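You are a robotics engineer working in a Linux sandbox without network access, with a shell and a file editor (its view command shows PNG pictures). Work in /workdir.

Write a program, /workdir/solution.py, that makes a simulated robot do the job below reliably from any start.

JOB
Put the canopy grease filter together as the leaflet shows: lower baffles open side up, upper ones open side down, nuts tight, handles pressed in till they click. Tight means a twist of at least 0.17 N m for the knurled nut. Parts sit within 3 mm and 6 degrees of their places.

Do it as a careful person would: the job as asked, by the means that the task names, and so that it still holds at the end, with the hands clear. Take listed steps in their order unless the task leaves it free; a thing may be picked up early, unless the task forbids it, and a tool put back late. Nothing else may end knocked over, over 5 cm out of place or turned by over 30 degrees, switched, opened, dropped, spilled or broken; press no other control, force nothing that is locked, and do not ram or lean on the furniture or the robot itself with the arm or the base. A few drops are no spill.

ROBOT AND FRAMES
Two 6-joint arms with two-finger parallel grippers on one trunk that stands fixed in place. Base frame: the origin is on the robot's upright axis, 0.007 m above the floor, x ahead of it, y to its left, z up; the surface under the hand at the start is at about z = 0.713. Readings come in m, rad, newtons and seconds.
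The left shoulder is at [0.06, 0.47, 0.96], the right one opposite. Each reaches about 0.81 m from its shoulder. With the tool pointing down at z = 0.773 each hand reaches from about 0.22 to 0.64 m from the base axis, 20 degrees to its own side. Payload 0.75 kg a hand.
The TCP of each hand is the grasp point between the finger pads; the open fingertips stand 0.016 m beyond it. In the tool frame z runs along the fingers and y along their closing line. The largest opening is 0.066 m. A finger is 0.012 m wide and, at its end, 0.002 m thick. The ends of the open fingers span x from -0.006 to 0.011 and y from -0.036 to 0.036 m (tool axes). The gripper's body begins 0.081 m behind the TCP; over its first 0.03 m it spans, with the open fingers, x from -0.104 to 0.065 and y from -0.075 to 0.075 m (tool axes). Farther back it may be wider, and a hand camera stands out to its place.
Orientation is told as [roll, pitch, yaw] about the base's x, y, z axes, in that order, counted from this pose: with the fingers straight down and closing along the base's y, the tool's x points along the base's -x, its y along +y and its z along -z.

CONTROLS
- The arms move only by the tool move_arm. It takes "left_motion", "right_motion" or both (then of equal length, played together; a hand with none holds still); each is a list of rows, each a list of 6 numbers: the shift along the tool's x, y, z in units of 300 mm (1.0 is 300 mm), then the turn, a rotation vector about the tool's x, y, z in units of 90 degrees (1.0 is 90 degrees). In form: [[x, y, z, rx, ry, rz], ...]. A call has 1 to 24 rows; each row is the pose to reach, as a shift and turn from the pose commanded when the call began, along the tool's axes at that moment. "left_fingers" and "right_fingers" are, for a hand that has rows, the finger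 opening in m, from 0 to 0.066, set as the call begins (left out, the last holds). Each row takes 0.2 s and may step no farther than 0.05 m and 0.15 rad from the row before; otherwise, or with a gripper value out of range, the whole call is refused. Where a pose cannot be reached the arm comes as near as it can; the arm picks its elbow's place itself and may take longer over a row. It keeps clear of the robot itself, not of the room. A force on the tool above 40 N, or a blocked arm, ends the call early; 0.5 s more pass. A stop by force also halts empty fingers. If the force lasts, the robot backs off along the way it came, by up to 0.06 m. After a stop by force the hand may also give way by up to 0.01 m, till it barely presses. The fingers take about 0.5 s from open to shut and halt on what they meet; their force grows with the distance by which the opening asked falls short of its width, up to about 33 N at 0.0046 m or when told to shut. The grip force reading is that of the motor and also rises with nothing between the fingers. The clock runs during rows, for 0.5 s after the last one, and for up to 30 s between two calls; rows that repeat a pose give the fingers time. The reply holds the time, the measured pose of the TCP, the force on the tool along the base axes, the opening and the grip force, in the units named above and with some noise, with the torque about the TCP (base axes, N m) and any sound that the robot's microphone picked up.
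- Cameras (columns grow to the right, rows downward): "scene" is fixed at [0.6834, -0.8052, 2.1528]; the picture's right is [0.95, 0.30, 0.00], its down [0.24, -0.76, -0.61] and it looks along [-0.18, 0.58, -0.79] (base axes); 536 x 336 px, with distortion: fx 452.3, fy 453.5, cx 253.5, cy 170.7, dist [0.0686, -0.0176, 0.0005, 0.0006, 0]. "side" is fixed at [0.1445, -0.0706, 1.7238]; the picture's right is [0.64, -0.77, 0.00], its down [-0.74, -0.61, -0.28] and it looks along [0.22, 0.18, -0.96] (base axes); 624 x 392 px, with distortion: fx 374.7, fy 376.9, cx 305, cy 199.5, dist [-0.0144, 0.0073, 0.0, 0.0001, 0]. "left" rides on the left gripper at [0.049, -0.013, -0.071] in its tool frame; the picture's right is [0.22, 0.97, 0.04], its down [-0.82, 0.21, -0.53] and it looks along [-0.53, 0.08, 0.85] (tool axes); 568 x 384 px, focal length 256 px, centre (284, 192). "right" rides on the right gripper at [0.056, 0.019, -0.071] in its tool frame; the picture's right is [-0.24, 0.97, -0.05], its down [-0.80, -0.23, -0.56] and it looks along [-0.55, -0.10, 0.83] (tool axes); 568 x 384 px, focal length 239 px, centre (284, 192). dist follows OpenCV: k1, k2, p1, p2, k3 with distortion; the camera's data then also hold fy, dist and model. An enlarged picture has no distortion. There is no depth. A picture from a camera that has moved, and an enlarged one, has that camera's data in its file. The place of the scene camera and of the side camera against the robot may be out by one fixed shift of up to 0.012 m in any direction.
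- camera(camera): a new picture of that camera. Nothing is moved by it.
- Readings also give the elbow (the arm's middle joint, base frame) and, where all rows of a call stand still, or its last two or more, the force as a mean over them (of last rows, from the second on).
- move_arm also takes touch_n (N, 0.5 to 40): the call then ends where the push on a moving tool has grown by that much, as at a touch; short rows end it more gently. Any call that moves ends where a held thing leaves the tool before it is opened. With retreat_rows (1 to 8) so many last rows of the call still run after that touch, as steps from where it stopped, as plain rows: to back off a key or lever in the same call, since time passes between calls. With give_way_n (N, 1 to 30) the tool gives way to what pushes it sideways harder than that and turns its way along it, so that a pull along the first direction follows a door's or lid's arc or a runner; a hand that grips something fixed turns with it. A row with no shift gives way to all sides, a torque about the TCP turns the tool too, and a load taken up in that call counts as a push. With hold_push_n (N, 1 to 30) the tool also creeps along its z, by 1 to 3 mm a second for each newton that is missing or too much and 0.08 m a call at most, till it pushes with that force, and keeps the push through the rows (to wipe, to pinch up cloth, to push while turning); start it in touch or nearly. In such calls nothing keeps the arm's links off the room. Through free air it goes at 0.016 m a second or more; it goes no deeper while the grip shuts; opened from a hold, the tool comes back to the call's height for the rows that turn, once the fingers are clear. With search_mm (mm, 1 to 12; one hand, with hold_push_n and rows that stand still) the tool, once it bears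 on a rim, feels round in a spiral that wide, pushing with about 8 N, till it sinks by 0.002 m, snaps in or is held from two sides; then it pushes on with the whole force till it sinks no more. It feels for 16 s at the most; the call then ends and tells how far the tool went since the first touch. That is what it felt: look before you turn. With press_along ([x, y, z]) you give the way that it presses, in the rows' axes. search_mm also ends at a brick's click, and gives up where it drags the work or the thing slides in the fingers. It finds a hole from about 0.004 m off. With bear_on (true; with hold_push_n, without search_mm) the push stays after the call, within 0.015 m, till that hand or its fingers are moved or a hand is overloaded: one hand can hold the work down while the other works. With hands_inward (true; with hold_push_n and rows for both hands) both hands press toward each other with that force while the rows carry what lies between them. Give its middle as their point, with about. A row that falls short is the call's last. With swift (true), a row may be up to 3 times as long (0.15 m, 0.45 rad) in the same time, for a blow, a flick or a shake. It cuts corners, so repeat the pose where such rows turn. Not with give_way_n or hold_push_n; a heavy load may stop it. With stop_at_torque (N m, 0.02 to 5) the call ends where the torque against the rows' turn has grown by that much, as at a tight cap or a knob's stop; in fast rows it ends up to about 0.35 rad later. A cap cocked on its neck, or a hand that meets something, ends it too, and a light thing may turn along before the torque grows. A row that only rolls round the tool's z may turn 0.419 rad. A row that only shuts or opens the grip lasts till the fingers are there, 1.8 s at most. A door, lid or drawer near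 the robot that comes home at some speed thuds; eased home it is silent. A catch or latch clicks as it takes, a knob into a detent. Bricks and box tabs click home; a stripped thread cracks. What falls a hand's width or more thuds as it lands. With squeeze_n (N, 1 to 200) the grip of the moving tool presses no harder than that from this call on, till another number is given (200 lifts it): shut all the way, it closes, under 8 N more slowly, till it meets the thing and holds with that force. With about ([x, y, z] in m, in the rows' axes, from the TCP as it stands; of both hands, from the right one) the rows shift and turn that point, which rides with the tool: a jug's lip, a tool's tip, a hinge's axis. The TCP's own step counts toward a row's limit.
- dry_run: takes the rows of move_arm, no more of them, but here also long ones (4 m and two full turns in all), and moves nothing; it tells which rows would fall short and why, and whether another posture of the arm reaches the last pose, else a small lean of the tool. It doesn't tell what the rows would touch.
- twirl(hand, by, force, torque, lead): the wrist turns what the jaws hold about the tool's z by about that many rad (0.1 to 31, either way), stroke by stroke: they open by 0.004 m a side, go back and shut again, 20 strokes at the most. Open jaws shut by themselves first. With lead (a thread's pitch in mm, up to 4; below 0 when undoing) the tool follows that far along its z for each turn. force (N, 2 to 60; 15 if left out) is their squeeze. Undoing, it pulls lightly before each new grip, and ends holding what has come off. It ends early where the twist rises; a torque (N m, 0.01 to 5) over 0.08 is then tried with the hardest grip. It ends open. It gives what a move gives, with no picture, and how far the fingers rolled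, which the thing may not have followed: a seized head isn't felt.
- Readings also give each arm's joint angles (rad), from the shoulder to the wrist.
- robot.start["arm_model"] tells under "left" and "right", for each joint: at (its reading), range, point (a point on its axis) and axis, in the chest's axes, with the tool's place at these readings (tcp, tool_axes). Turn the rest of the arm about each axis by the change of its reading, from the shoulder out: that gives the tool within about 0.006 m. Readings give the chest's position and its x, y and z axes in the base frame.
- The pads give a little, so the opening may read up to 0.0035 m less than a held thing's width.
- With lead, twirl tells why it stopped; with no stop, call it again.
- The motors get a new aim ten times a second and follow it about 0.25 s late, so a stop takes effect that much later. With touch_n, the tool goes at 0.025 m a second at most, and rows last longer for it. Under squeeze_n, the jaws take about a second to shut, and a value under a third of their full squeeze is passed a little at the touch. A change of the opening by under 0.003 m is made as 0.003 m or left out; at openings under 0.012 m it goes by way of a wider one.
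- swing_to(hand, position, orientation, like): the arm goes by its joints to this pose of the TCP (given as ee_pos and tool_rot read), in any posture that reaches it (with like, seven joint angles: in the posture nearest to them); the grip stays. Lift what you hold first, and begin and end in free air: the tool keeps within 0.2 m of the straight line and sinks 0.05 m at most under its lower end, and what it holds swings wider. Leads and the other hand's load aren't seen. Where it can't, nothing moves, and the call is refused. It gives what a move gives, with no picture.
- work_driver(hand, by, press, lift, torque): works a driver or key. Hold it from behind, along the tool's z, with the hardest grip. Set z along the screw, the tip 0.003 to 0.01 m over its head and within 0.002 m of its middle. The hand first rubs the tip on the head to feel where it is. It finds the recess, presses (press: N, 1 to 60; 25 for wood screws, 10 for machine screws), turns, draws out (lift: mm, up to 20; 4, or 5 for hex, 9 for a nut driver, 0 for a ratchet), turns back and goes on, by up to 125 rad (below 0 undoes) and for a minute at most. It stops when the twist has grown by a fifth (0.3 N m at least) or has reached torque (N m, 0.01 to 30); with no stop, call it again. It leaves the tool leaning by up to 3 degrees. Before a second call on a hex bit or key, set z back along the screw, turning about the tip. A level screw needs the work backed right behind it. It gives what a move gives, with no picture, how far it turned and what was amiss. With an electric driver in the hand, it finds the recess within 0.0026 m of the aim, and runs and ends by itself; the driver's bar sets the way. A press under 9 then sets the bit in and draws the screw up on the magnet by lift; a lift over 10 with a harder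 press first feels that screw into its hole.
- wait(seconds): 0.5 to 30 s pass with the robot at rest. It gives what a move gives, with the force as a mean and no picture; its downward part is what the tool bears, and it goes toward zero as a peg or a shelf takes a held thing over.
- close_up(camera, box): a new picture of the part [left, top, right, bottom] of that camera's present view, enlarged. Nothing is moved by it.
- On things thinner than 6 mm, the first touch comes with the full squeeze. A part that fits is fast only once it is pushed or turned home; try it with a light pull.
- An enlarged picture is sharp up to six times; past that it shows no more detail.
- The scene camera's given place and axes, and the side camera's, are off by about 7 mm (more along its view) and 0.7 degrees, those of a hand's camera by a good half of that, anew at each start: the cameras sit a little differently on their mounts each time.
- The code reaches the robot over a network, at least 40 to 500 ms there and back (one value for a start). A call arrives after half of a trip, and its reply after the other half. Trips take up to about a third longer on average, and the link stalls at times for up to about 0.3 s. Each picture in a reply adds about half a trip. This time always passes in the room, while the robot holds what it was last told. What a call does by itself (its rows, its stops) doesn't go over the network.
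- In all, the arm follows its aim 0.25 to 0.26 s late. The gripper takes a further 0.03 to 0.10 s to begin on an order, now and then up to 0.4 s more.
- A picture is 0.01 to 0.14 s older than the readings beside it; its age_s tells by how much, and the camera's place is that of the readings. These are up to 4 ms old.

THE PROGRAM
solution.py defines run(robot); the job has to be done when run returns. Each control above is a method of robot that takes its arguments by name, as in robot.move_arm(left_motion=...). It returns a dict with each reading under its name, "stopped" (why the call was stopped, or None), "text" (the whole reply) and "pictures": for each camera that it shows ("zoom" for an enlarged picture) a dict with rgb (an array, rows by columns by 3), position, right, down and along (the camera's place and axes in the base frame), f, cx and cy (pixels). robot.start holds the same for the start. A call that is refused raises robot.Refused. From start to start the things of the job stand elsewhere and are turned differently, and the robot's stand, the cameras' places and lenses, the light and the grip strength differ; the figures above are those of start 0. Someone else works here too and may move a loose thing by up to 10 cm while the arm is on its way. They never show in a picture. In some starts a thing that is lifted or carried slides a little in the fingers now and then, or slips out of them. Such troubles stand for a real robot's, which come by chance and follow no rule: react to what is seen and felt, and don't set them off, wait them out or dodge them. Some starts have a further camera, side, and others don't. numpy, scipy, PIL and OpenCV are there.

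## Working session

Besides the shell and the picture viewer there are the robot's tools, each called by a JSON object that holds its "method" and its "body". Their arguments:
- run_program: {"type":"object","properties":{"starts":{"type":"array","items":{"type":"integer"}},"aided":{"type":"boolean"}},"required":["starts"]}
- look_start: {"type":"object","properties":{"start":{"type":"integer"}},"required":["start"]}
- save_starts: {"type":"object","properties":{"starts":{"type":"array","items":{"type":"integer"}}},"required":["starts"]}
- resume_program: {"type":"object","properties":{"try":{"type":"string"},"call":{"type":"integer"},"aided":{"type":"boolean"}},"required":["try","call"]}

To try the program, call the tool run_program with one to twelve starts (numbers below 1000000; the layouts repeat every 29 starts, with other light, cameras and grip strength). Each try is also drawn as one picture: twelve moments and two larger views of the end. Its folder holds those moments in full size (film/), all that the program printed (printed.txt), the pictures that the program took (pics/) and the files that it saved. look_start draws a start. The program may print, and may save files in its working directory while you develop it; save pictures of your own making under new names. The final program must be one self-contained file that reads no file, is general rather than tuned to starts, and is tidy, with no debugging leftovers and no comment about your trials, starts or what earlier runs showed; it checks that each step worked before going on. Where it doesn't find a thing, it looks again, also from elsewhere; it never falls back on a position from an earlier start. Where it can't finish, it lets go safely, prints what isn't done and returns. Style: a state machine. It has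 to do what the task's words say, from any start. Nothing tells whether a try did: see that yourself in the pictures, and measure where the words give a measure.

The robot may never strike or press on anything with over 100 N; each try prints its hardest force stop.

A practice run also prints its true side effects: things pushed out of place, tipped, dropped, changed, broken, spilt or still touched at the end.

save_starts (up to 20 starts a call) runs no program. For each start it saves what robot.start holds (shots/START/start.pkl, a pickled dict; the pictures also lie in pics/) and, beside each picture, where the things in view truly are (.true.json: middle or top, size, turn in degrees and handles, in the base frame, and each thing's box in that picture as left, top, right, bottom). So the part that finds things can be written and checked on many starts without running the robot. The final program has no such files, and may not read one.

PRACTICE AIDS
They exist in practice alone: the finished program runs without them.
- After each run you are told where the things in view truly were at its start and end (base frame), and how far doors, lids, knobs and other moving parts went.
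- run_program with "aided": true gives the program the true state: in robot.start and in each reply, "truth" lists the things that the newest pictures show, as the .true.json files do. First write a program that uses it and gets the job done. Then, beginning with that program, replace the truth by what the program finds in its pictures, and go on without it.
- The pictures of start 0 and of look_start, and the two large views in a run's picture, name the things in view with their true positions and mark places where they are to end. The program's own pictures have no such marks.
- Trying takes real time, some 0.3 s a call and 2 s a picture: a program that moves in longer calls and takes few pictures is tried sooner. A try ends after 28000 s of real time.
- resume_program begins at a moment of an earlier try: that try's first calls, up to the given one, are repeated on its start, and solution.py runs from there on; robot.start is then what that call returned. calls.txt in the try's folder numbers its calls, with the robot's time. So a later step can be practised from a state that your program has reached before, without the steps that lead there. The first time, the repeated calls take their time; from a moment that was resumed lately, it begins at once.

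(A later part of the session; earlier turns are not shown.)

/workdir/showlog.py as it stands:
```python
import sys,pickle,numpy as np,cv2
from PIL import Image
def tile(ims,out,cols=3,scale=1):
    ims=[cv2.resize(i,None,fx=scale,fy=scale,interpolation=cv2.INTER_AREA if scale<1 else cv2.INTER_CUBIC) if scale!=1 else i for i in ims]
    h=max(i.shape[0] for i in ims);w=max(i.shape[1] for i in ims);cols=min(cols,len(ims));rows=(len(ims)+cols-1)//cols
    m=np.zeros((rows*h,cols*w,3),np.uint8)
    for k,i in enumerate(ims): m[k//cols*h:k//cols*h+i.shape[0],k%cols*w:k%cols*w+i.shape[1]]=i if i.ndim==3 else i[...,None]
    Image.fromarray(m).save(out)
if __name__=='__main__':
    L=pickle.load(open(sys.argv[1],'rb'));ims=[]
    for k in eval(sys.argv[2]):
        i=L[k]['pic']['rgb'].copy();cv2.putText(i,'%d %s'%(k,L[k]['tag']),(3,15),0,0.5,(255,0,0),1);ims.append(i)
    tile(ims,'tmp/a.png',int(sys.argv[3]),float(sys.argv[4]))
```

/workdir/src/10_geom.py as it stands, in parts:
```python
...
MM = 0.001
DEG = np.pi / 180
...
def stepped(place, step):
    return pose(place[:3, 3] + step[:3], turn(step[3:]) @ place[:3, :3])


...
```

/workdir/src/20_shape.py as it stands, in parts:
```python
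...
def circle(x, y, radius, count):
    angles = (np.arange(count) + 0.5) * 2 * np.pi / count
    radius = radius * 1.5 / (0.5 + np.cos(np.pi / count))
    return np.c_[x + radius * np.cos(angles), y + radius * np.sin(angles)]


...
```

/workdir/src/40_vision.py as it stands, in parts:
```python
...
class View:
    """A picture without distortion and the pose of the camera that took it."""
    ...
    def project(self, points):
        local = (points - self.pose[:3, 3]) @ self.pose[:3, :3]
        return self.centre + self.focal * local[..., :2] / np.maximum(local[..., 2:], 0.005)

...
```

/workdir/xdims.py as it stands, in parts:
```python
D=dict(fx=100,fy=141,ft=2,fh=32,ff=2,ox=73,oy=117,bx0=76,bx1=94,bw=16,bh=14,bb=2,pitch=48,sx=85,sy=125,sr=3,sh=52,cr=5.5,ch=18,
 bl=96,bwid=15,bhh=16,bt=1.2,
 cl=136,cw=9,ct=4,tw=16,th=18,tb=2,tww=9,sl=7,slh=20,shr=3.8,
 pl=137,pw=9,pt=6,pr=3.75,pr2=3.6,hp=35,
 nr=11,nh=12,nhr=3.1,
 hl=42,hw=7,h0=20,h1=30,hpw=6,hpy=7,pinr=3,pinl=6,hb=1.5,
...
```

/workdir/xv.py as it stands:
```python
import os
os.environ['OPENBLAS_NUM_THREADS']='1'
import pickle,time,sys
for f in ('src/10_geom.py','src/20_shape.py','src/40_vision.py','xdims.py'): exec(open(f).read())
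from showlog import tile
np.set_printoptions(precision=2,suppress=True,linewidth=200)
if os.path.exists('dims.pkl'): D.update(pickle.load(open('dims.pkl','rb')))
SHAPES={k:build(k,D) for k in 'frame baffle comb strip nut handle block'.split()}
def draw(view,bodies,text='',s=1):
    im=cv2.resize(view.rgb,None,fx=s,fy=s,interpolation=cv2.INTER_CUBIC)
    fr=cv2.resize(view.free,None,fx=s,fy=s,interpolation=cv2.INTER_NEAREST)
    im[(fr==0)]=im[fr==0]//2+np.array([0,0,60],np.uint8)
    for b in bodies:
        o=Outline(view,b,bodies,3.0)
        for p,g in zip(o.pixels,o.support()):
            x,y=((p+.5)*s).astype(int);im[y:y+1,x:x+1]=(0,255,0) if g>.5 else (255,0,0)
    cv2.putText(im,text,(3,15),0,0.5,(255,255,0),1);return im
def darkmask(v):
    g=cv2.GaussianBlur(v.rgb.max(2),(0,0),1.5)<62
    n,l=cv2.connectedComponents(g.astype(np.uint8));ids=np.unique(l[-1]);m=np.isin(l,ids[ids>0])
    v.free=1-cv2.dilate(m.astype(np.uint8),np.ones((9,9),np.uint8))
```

View /workdir/tmp/a.png

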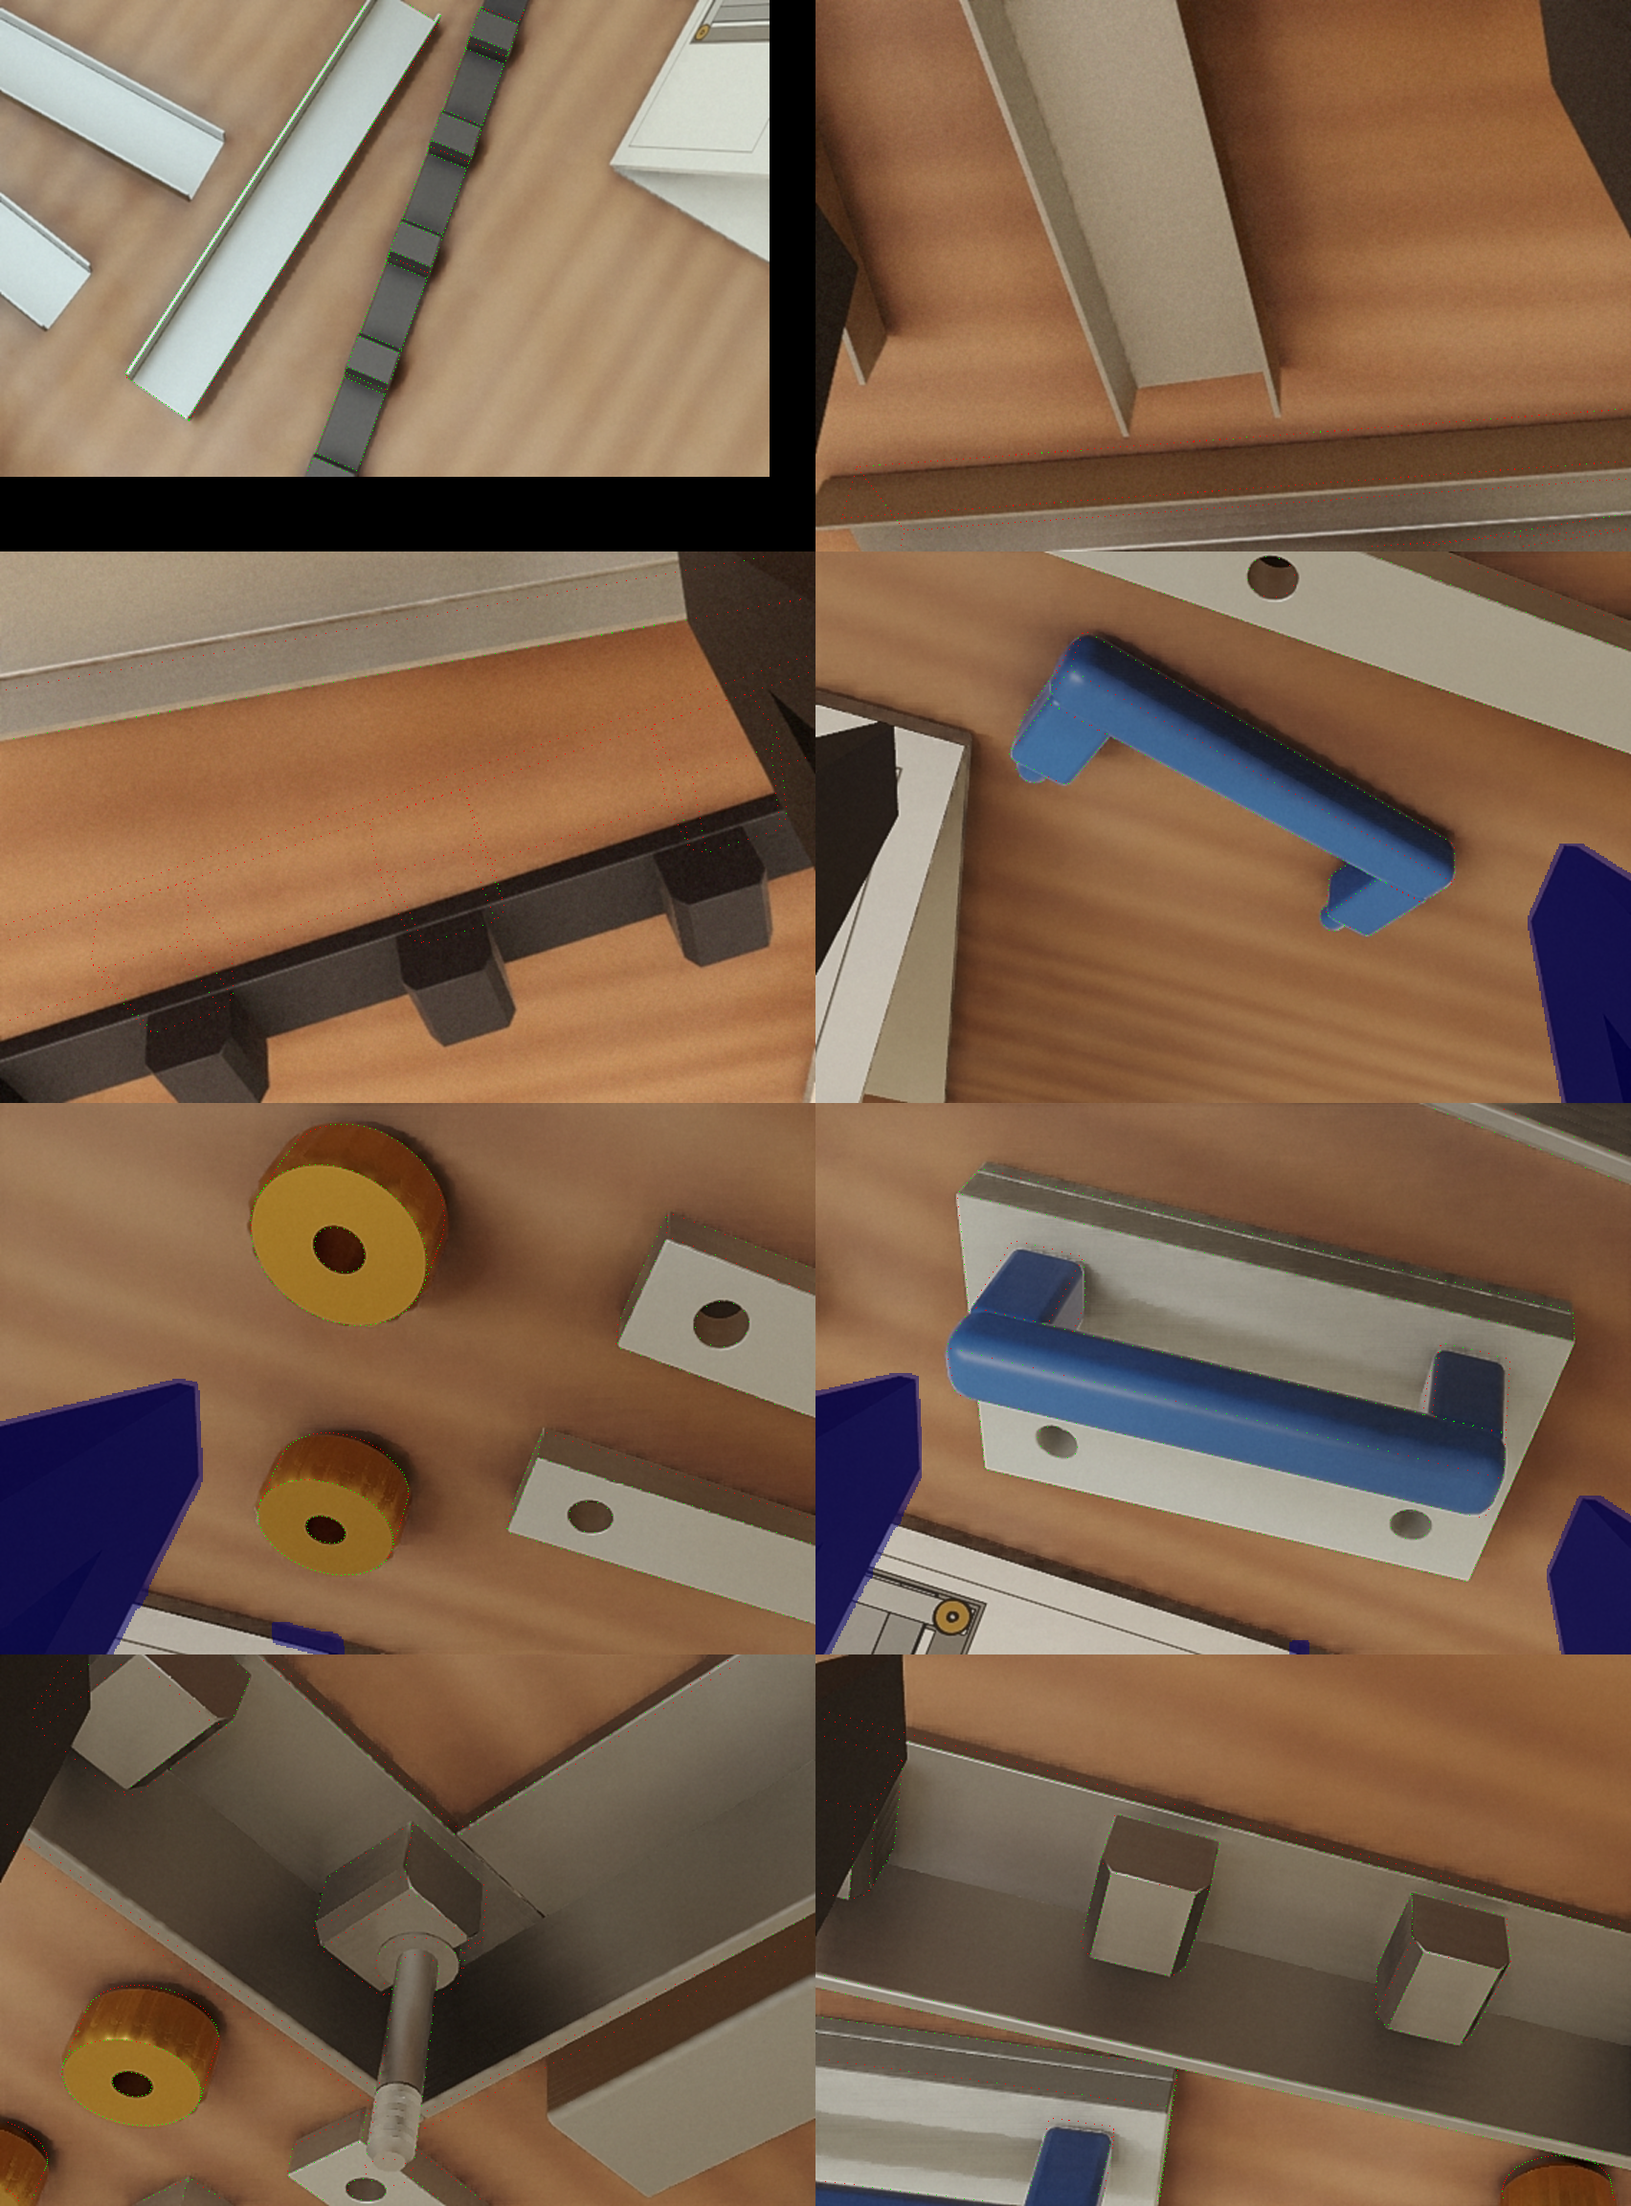

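```bash
cd /workdir; cat > t9.py <<'EOF'
from xv import *
D.update(fx=100,fy=142,ft=3,fh=27.7,ff=2,ox=73,oy=118,bx0=76,bx1=94,bw=16.4,bh=15.2,bb=2,sx=85,sy=125,sr=2.85,sh=49.3,cr=6.1,ch=16,bl=96.2,bwid=15,bhh=13.5,bt=1,cl=137,cw=9,ct=4,tw=16.4,th=17.3,tb=2,tww=9,sl=7.6,slh=17.8,shr=4.1,pl=137,pw=9,pt=6,pr=3.65,pr2=3.5,hp=35,nr=11,nh=11.3,nhr=3.1,hl=41,hw=5,h0=17,h1=26,hpw=5.6,hpy=5.3,pinr=2.9,pinl=6,kl=50,kw=30,kh=9,ky=18,kr=4)
pickle.dump(D,open('dims.pkl','wb'))
ims=[]
for s,M in ((3,[.44,.89,.09,.09,-.19,0]),(10,[7.39,-3.15,-4.4,0,.52,0])):
    L=[l for l in pickle.load(open(f'runs/008_start{s}/log.pkl','rb')) if l['tag']=='fing']
    print([l['w'] for l in L[::2]],L[0]['mount'][:3,3])
    for k in (0,1,4):
        v=View(L[k]['pic'],stepped(L[k]['mount'],np.array(M)*[MM,MM,MM,DEG,DEG,DEG]));im=(255*(v.rgb/255.)**.5).astype(np.uint8)
        for sg in (-1,1):
            for x in range(-40,41,10):
                for z in range(-64,17,10):
                    p=v.project(np.array([x*MM,sg*L[k]['w']/2,z*MM]));cv2.circle(im,tuple(np.round(p).astype(int).tolist()),1,(255,0,0) if x else (0,255,0),-1)
        ims.append(im)
tile(ims,'tmp/a.png',3)
EOF
python3 t9.py
```

```text
[0.0659, 0.0451, 0.025, 0.0099, 0.0] [ 0.05 -0.02 -0.07]
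[0.066, 0.045, 0.025, 0.01, 0.0] [ 0.05 -0.01 -0.07]
```

View /workdir/tmp/a.png

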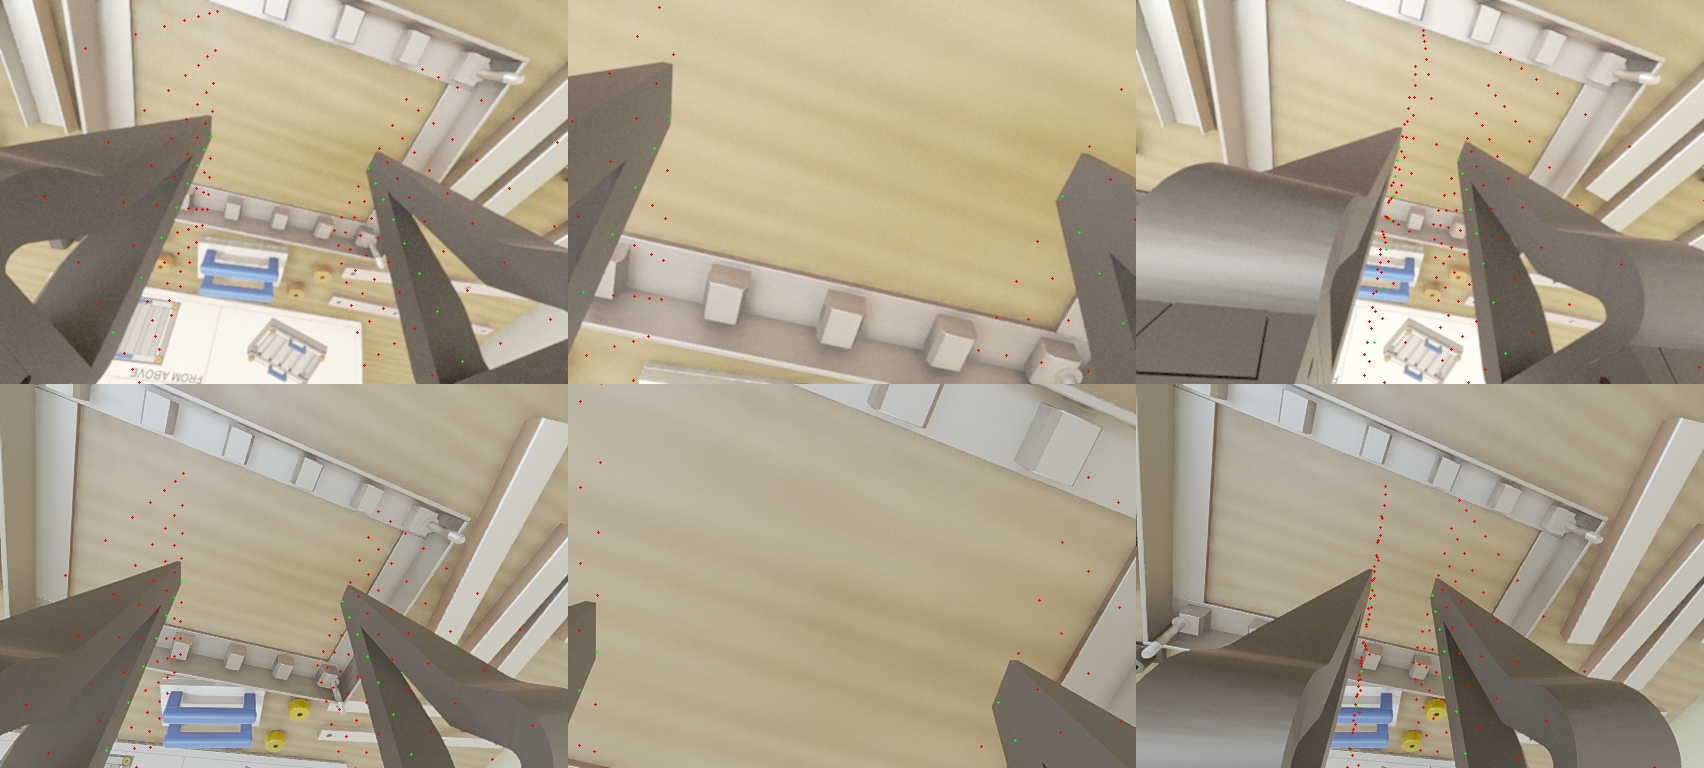

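```bash
cd /workdir && ls && wc -l src/* x*.py && cat src/10_geom.py src/20_shape.py
```

```text
dims.pkl
e1.py
e2.py
lib0.py
mkx.sh
mont.py
pics
runs
shots
showlog.py
solution.py
src
start0
t1.py
t2.py
t3.py
t4.py
t5.py
t6.py
t7.py
t8.py
t9.py
tmp
xarm.py
xbase.py
xdims.py
xkin.py
xplot.py
xv.py
  105 src/10_geom.py
  115 src/20_shape.py
  261 src/40_vision.py
   58 xarm.py
   45 xbase.py
   33 xdims.py
   23 xkin.py
   12 xplot.py
   21 xv.py
  673 total
import itertools

import cv2
import numpy as np
from scipy.spatial.transform import Rotation

cv2.setNumThreads(1)

MM = 0.001
DEG = np.pi / 180
UP = np.array([0.0, 0.0, 1.0])


# ---------------------------------------------------------------------------
# Rigid motions. A pose is a 4 x 4 matrix; a step is a shift and a rotation
# vector, both along the base axes, about the pose's own origin.
# ---------------------------------------------------------------------------

def turn(vector):
    return cv2.Rodrigues(np.asarray(vector, float))[0]


def turn_vector(matrix):
    return Rotation.from_matrix(matrix).as_rotvec()


def rot_x(angle):
    return turn([angle, 0, 0])


def rot_y(angle):
    return turn([0, angle, 0])


def rot_z(angle):
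    return turn([0, 0, angle])


def pose(position=(0, 0, 0), rotation=None):
    result = np.eye(4)
    result[:3, 3] = position
    if rotation is not None:
        result[:3, :3] = rotation
    return result


def inv(place):
    return pose(-place[:3, :3].T @ place[:3, 3], place[:3, :3].T)


def apply(place, points):
    return np.asarray(points, float) @ place[:3, :3].T + place[:3, 3]


def stepped(place, step):
    return pose(place[:3, 3] + step[:3], turn(step[3:]) @ place[:3, :3])


def step_between(start, end):
    return np.r_[end[:3, 3] - start[:3, 3], turn_vector(end[:3, :3] @ start[:3, :3].T)]


def shifted(place, shift):
    return pose(place[:3, 3] + shift, place[:3, :3])


def raised(place, height):
    return shifted(place, height * UP)


def heading(place):
    return np.arctan2(place[1, 0], place[0, 0])


def wrap(angle, period=2 * np.pi):
    return (angle + period / 2) % period - period / 2


def norm(vectors):
    return np.sqrt((np.asarray(vectors) ** 2).sum(-1))


def unit(vectors):
    return vectors / np.maximum(norm(vectors), 1e-12)[..., None]


def cross(a, b):
    return np.stack([a[..., 1] * b[..., 2] - a[..., 2] * b[..., 1],
                     a[..., 2] * b[..., 0] - a[..., 0] * b[..., 2],
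                     a[..., 0] * b[..., 1] - a[..., 1] * b[..., 0]], -1)


def lever(offset):
    """Maps a step about one point to the same motion told about point + offset."""
    x, y, z = offset
    result = np.eye(6)
    result[:3, 3:] = [[0, z, -y], [-z, 0, x], [y, -x, 0]]
    return result


def spread(shift_mm, turn_deg, axes=None):
    """Covariance of a step, from its standard deviations along the given axes."""
    sigma = np.r_[np.ones(3) * shift_mm * MM, np.ones(3) * turn_deg * DEG]
    root = np.kron(np.eye(2), np.eye(3) if axes is None else axes) * sigma
    return root @ root.T


# ---------------------------------------------------------------------------
# Shapes: unions of convex prisms, with sample points along their real edges.
# ---------------------------------------------------------------------------

class Prism:
    """A convex outline (mm, counter-clockwise) drawn out along one axis."""

    def __init__(self, outline, low, high, axis=2, smooth=False):
        order = [(axis + 1) % 3, (axis + 2) % 3, axis]
        outline = np.asarray(outline, float)
        bottom, top = np.zeros((2, len(outline), 3))
        bottom[:, order] = np.c_[outline, np.full(len(outline), low)] * MM
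        top[:, order] = np.c_[outline, np.full(len(outline), high)] * MM
        cap = np.eye(3)[axis]
        sides = unit(cross(np.roll(bottom, -1, 0) - bottom, cap))
        self.corners = np.r_[bottom, top]
        self.normals = np.r_[sides, [cap, -cap]]
        self.offsets = np.r_[(sides * bottom).sum(1), high * MM, -low * MM]
        self.edges = []
        for i, side in enumerate(sides):
            j = (i + 1) % len(sides)
            self.edges += [(bottom[i], bottom[j], side, -cap, False),
                           (top[i], top[j], side, cap, False),
                           (bottom[i], top[i], side, sides[i - 1], smooth)]

    def contains(self, points):
        return (points @ self.normals.T < self.offsets).all(-1)


def box(x, y, z):
    (x0, x1), (y0, y1) = sorted(x), sorted(y)
    return Prism([(x0, y0), (x1, y0), (x1, y1), (x0, y1)], *sorted(z))


def circle(x, y, radius, count):
    angles = (np.arange(count) + 0.5) * 2 * np.pi / count
    radius = radius * 1.5 / (0.5 + np.cos(np.pi / count))
    return np.c_[x + radius * np.cos(angles), y + radius * np.sin(angles)]


def cylinder(x, y, radius, z, count=12):
    return Prism(circle(x, y, radius, count), *z, smooth=True)


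def hole(x, y, radius, z, facing=1):
    rim = np.c_[circle(x, y, radius, 12), np.full(12, z)] * MM
    inward = unit(np.array([x, y, z]) * MM - (rim + np.roll(rim, -1, 0)) / 2)
    return [(a, b, facing * UP, unit(facing * UP + 0.01 * side), False)
            for a, b, side in zip(rim, np.roll(rim, -1, 0), inward)]


def tooth(middle, width, low, high, bevel):
    left, right = middle - width / 2, middle + width / 2
    return np.array([(left, low), (right, low), (right, high - bevel), (right - bevel, high),
                     (left + bevel, high), (left, high - bevel)])


class Shape:
    def __init__(self, solids, holes=(), spacing=1.5 * MM):
        self.solids = solids
        corners = np.concatenate([s.corners for s in solids])
        self.low, self.high = corners.min(0), corners.max(0)
        self.corners = np.array(list(itertools.product(*zip(self.low, self.high))))
        self.boxes = np.array([[s.corners.min(0), s.corners.max(0)] for s in solids], np.float32)
        edges = [e for s in solids for e in s.edges]
        solid_edges = len(edges)
        edges += [e for rim in holes for e in rim]
        start, end, first, second, smooth = map(np.array, zip(*edges))
        counts = np.maximum(1, np.round(norm(end - start) / spacing)).astype(int)
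        edge = np.repeat(np.arange(len(edges)), counts)
        share = np.concatenate([(np.arange(n) + 0.5) / n for n in counts])
        points = start[edge] + share[:, None] * (end - start)[edge]
        along = unit(end - start)[edge]
        real = (edge >= solid_edges) | self.creased(points, first[edge], cross(along, first[edge]))
        self.edge, self.share = edge[real], share[real]
        self.start, self.end = start, end
        self.points, self.along = points[real], along[real]
        self.first, self.second, self.smooth = first[self.edge], second[self.edge], smooth[self.edge]

    def creased(self, points, u, v):
        """False where the union of the solids is flat or closed round an edge."""
        angles = (np.arange(16) + 0.5) * np.pi / 8
        ring = points[:, None] + 0.1 * MM * (np.cos(angles)[:, None] * u[:, None]
                                             + np.sin(angles)[:, None] * v[:, None])
        inside = np.zeros(ring.shape[:2], bool)
        for solid, (low, high) in zip(self.solids, self.boxes):
            near = ((points > low - MM) & (points < high + MM)).all(1)
            inside[near] |= solid.contains(ring[near])
        return inside.sum(1) % 8 != 0

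    def hides(self, points, eye):
        """Which points are hidden from the eye; all in the shape's own axes."""
        hidden = np.zeros(len(points), bool)
        rays = unit(eye - points) + 1e-9
        points = points + 0.4 * MM * rays
        a, b = (self.low - points) / rays, (self.high - points) / rays
        near = np.flatnonzero(np.maximum(np.minimum(a, b).max(1), 0) < np.maximum(a, b).min(1))
        if not len(near):
            return hidden
        points, rays = points[near], rays[near]
        enter, leave = np.float32(0), np.float32(9)
        for k, (start, ray) in enumerate(zip(points.T.astype(np.float32), rays.T.astype(np.float32))):
            a, b = (self.boxes[:, :, k].T[:, :, None] - start) / ray
            enter, leave = np.maximum(enter, np.minimum(a, b)), np.minimum(leave, np.maximum(a, b))
        for solid, struck in zip(self.solids, leave - enter > 0.1 * MM):
            index = np.flatnonzero(struck)
            if len(index) and len(solid.normals) != 6:
                rate = rays[index] @ solid.normals.T
                reach = (solid.offsets - points[index] @ solid.normals.T) / rate
                depth = np.where(rate > 0, reach, 9).min(1) - np.where(rate < 0, reach, 0).max(1)
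                index = index[depth > 0.1 * MM]
            hidden[near[index]] = True
        return hidden
```

```bash
cd /workdir && cat src/40_vision.py
```

```text
# ---------------------------------------------------------------------------
# Vision: the edges of the shapes are fitted to the edges in the pictures.
# ---------------------------------------------------------------------------

class Body:
    def __init__(self, kind, place):
        self.kind, self.shape, self.pose = kind, SHAPES[kind], place


class View:
    """A picture without distortion and the pose of the camera that took it."""

    def __init__(self, picture, place=None):
        self.rgb = np.ascontiguousarray(picture["rgb"])
        self.focal = picture["f"]
        self.centre = np.array([picture["cx"], picture["cy"]]) - 0.5
        self.size = np.array(self.rgb.shape[1::-1])
        self.pose = camera_pose(picture) if place is None else place
        self.free = np.ones(self.rgb.shape[:2], np.uint8)
        self.tone = np.log(cv2.GaussianBlur(self.rgb.astype(np.float32), (0, 0), 0.6) + 25)

    def project(self, points):
        local = (points - self.pose[:3, 3]) @ self.pose[:3, :3]
        return self.centre + self.focal * local[..., :2] / np.maximum(local[..., 2:], 0.005)

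    def rays(self, pixels):
        local = (np.asarray(pixels) - self.centre) / self.focal
        return local @ self.pose[:3, :2].T + self.pose[:3, 2]

    def on_level(self, pixels, height):
        rays = self.rays(pixels)
        return self.pose[:3, 3] + rays * (height - self.pose[2, 3]) / np.minimum(rays[..., 2:], -1e-3)

    def shows(self, pixels, margin=3):
        inside = ((pixels >= margin) & (pixels <= self.size - 1 - margin)).all(-1)
        column, row = np.clip(pixels[inside], 0, self.size - 1).astype(int).T
        inside[inside] = self.free[row, column] > 0
        return inside

    def sample(self, pixels, image=None):
        pixels = pixels.astype(np.float32)
        return cv2.remap(self.tone if image is None else image, pixels[..., 0], pixels[..., 1],
                         cv2.INTER_LINEAR, borderMode=cv2.BORDER_REPLICATE)

    def gradient(self, points, directions):
        """How far each point's picture moves along a direction, per metre that it is shifted."""
        local = (points - self.pose[:3, 3]) @ self.pose[:3, :3]
        slope = np.c_[directions, -(directions * local[:, :2]).sum(1) / local[:, 2]]
        return (slope * self.focal / local[:, 2:]) @ self.pose[:3, :3].T


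def camera_pose(picture):
    u, _, v = np.linalg.svd(np.c_[picture["right"], picture["down"], picture["along"]])
    return pose(picture["position"], u @ v)


class Outline:
    """Points on the edges of a body that a view should show, and what it shows near them."""

    def __init__(self, view, body, others=(), gap=4.0, margin=3):
        self.view, self.body = view, body
        shape = body.shape
        eye = apply(inv(body.pose), view.pose[:3, 3])
        sight = eye - shape.points
        first = np.einsum("ij,ij->i", sight, shape.first) > 0
        second = np.einsum("ij,ij->i", sight, shape.second) > 0
        index = np.flatnonzero(np.where(shape.smooth, first ^ second, first | second))
        pixels = view.project(apply(body.pose, shape.points[index]))
        shown = view.shows(pixels, margin)
        index, pixels = index[shown], pixels[shown]
        run = view.project(apply(body.pose, shape.points[index] + 1.5 * MM * shape.along[index])) - pixels
        kept = np.flatnonzero(np.diff(np.cumsum(np.minimum(norm(run), gap)) // gap, prepend=0) > 0)
        kept = kept[~shape.hides(shape.points[index[kept]], eye)]
        for other in others:
            if other is not body and len(kept):
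                back = inv(other.pose)
                points = apply(back @ body.pose, shape.points[index[kept]])
                kept = kept[~other.shape.hides(points, apply(back, view.pose[:3, 3]))]
        self.index, self.pixels = index[kept], pixels[kept]
        self.local = shape.points[self.index]
        self.run = unit(run[kept])
        self.across = self.run[:, ::-1] * [1, -1]
        self.rim = (first ^ second)[self.index]

    def __len__(self):
        return len(self.index)

    def search(self, reach):
        """Finds the contrast steps within so many pixels across each point."""
        steps = np.arange(-reach - 2, reach + 3.0)
        line = self.pixels[:, None] + steps[:, None] * self.across[:, None]
        profile = sum(self.view.sample(line + k * self.run[:, None]) for k in (-1.5, 0, 1.5)) / 3
        change = profile[:, 2:] - profile[:, :-2]
        grey = change.mean(2, keepdims=True)
        contrast = np.sqrt(grey[..., 0] ** 2 + 2 * ((change - grey) ** 2).sum(2))
        before, here, after = contrast[:, :-2], contrast[:, 1:-1], contrast[:, 2:]
        peak = (here > before) & (here >= after)
        self.found = steps[2:-2] + np.where(peak, 0.5 * (after - before) / (2 * here - before - after + 1e-9), 0)
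        self.strength = peak * np.clip((here - 0.02) / (here + 0.06), 0, 1)
        return self

    def residuals(self, sigma):
        """Weights, distances to the edges found, and their slopes for a step about the base's origin."""
        points = apply(self.body.pose, self.local)
        moved = ((self.view.project(points) - self.pixels) * self.across).sum(1)
        distance = self.found - moved[:, None]
        vote = self.strength * np.exp(-0.5 * (distance / sigma) ** 2)
        total = vote.sum(1)
        slope = self.view.gradient(points, self.across)
        return total / (total + 0.25), (vote * distance).sum(1) / (total + 1e-9), np.c_[slope, cross(points, slope)]

    def support(self, sigma=1.0):
        """For each point, how well the picture bears it out (0 to 1)."""
        if not len(self):
            return np.zeros(0)
        self.search(int(2 * sigma) + 1)
        return (np.minimum(2 * self.strength, 1) * np.exp(-0.5 * (self.found / sigma) ** 2)).max(1)


class Unknown:
    """Views or bodies that may be off by one common step about a pivot."""

    def __init__(self, members, covariance, pivot=None):
        self.members = members if isinstance(members, list) else [members]
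        self.pivot = np.array(self.members[0].pose[:3, 3] if pivot is None else pivot)
        self.prior = self.covariance = covariance
        self.total = np.zeros(6)

    def move(self, step):
        motion = stepped(pose(self.pivot), step) @ pose(-self.pivot)
        for member in self.members:
            member.pose = motion @ member.pose
        self.pivot = self.pivot + step[:3]
        self.total = self.total + step

    def slopes(self, outline, slopes):
        sign = (outline.body in self.members) - (outline.view in self.members)
        return sign * slopes @ lever(-self.pivot)


def fit(views, bodies, unknowns, others=(), sigmas=(4, 2, 1, 0.7), gap=4.0):
    """Moves the unknowns till the bodies' edges lie on those in the views."""
    others = list(dict.fromkeys([*bodies, *others]))
    size = 6 * len(unknowns)
    prior = np.zeros((size, size))
    for k, unknown in enumerate(unknowns):
        prior[6 * k:6 * k + 6, 6 * k:6 * k + 6] = np.linalg.inv(unknown.prior)
    for sigma in sigmas:
        outlines = [Outline(v, b, others, max(gap, 1.5 * sigma)) for v in views for b in bodies]
        outlines = [o.search(int(2.5 * sigma) + 1) for o in outlines if len(o)]
        for _ in range(5):
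            matrix, pull = prior.copy(), -prior @ np.concatenate([u.total for u in unknowns])
            for outline in outlines:
                weight, distance, slopes = outline.residuals(sigma)
                slopes = np.concatenate([u.slopes(outline, slopes) for u in unknowns], 1)
                weighted = slopes.T * weight / (2 * sigma) ** 2
                matrix += weighted @ slopes
                pull += weighted @ distance
            for unknown, step in zip(unknowns, np.linalg.solve(matrix, pull).reshape(-1, 6)):
                unknown.move(1.3 * step)
    covariance = np.linalg.inv(matrix)
    for k, unknown in enumerate(unknowns):
        unknown.covariance = covariance[6 * k:6 * k + 6, 6 * k:6 * k + 6]


def agreement(views, bodies, others=(), sigma=1.0):
    """Share of the bodies' edges that the views bear out, and the number of points tried."""
    others = list(dict.fromkeys([*bodies, *others]))
    support = np.concatenate([Outline(v, b, others).support(sigma) for v in views for b in bodies])
    return support.sum() / (len(support) + 3), len(support)


def edge_distances(view):
    """At half size and for eight directions: how many pixels away the nearest such edge is."""
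    if not hasattr(view, "distances"):
        tone = cv2.resize(view.tone, None, fx=0.5, fy=0.5, interpolation=cv2.INTER_AREA)
        grey = tone.mean(2, keepdims=True)
        tone = 1000 * (grey + 2 * (tone - grey))
        dx, dy = cv2.Sobel(tone, -1, 1, 0), cv2.Sobel(tone, -1, 0, 1)
        edges = cv2.Canny(dx.astype(np.int16), dy.astype(np.int16), 250, 500, L2gradient=True) > 0
        edges &= view.free[::2, ::2][:edges.shape[0], :edges.shape[1]] > 0
        sector = np.arctan2(2 * (dx * dy).sum(2), (dx * dx - dy * dy).sum(2)) * 4 / np.pi
        view.distances = np.array([
            cv2.distanceTransform(np.uint8(~(edges & (np.abs(wrap(sector - k, 8)) < 1))), cv2.DIST_L2, 3)
            for k in range(8)]) * 2
    return view.distances


def hunt(views, bodies, unknown, others=(), tries=1500):
    """Coarse search over all that the unknown may be off by; returns the best few steps."""
    others = list(dict.fromkeys([*bodies, *others]))
    random = np.random.default_rng(0)
    outlines = [o for o in (Outline(v, b, others, 6.0) for v in views for b in bodies) if len(o)]
    if not outlines:
        return [np.zeros(6)]
    stride = sum(map(len, outlines)) // 160 + 1
    terms = []
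    for outline in outlines:
        view, points = outline.view, apply(outline.body.pose, outline.local[::stride])
        sector = np.round(np.arctan2(*outline.across[::stride].T[::-1]) * 8 / np.pi).astype(int) % 8
        slopes = [unknown.slopes(outline, np.c_[np.tile(axis, (len(points), 1)), cross(points, axis)])
                  for axis in view.pose[:3, :3].T]
        terms.append((view, sector, apply(inv(view.pose), points).T.astype(np.float32), np.float32(slopes)))

    def score(steps, blur):
        total = 0
        for view, sector, local, slopes in terms:
            x, y, z = local[:, :, None] + slopes @ steps.T.astype(np.float32)
            scale = np.float32(view.focal / 2) / np.maximum(z, np.float32(0.005))
            distances = edge_distances(view)
            column = (x * scale + np.float32(view.centre[0] / 2 + 0.25)).astype(np.int32)
            row = (y * scale + np.float32(view.centre[1] / 2 + 0.25)).astype(np.int32)
            inside = (column >= 0) & (column < distances.shape[2] - 1) & (row >= 0) & (row < distances.shape[1] - 1)
            column, row = column * inside, row * inside
            inside &= view.free[2 * row, 2 * column] > 0
            near = 1 / (1 + (distances[sector[:, None], row, column] / np.float32(blur)) ** 2)
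            total = total + np.where(inside, near, np.float32(0.4)).sum(0)
        return total

    root = np.linalg.cholesky(unknown.prior)
    motion = np.concatenate([(v.focal * (s[:2] - s[2] * (p[:2] / p[2])[..., None]) / p[2][:, None]).reshape(-1, 6)
                             for v, _, p, s in terms]) @ root
    sway, axes = np.linalg.eigh(2 * motion.T @ motion / len(motion))
    sway = np.sqrt(np.maximum(sway, 1e-9))
    draws = random.normal(size=(tries, 6)) * 1.2
    draws[0] = 0
    blur = max(sway.max() / 4, 3.0)
    while True:
        merit = score(draws @ axes.T @ root.T, blur) - 0.5 * (draws ** 2).sum(1)
        best = []
        for _ in range(12):
            best.append(draws[merit.argmax()])
            merit[norm((draws - best[-1]) * sway) < max(blur, 4)] -= 1000
        if blur < 1.6:
            return [root @ axes @ draw for draw in best[:3]]
        draws = np.repeat(best, 40, 0) + random.normal(size=(480, 6)) * np.minimum(0.5, 0.6 * blur / sway)
        draws[::40] = best
        blur *= 0.75


def locate(views, bodies, unknown, others=(), tries=1500, keep=2):
    """Coarse search and fit in one; returns the agreement and the number of points behind it."""
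    poses, pivot = [m.pose for m in unknown.members], unknown.pivot
    results = []
    for step in hunt(views, bodies, unknown, others, tries)[:keep]:
        for member, place in zip(unknown.members, poses):
            member.pose = place
        unknown.pivot, unknown.total = pivot, np.zeros(6)
        unknown.move(step)
        fit(views, bodies, [unknown], others, (2.5, 1.2), 7.0)
        share = agreement(views, bodies, others)[0]
        results.append((share, [m.pose for m in unknown.members], unknown.pivot, unknown.total))
        if share > 0.7:
            break
    _, poses, unknown.pivot, unknown.total = max(results, key=lambda result: result[0])
    for member, place in zip(unknown.members, poses):
        member.pose = place
    fit(views, bodies, [unknown], others, (0.8,))
    return agreement(views, bodies, others)
```

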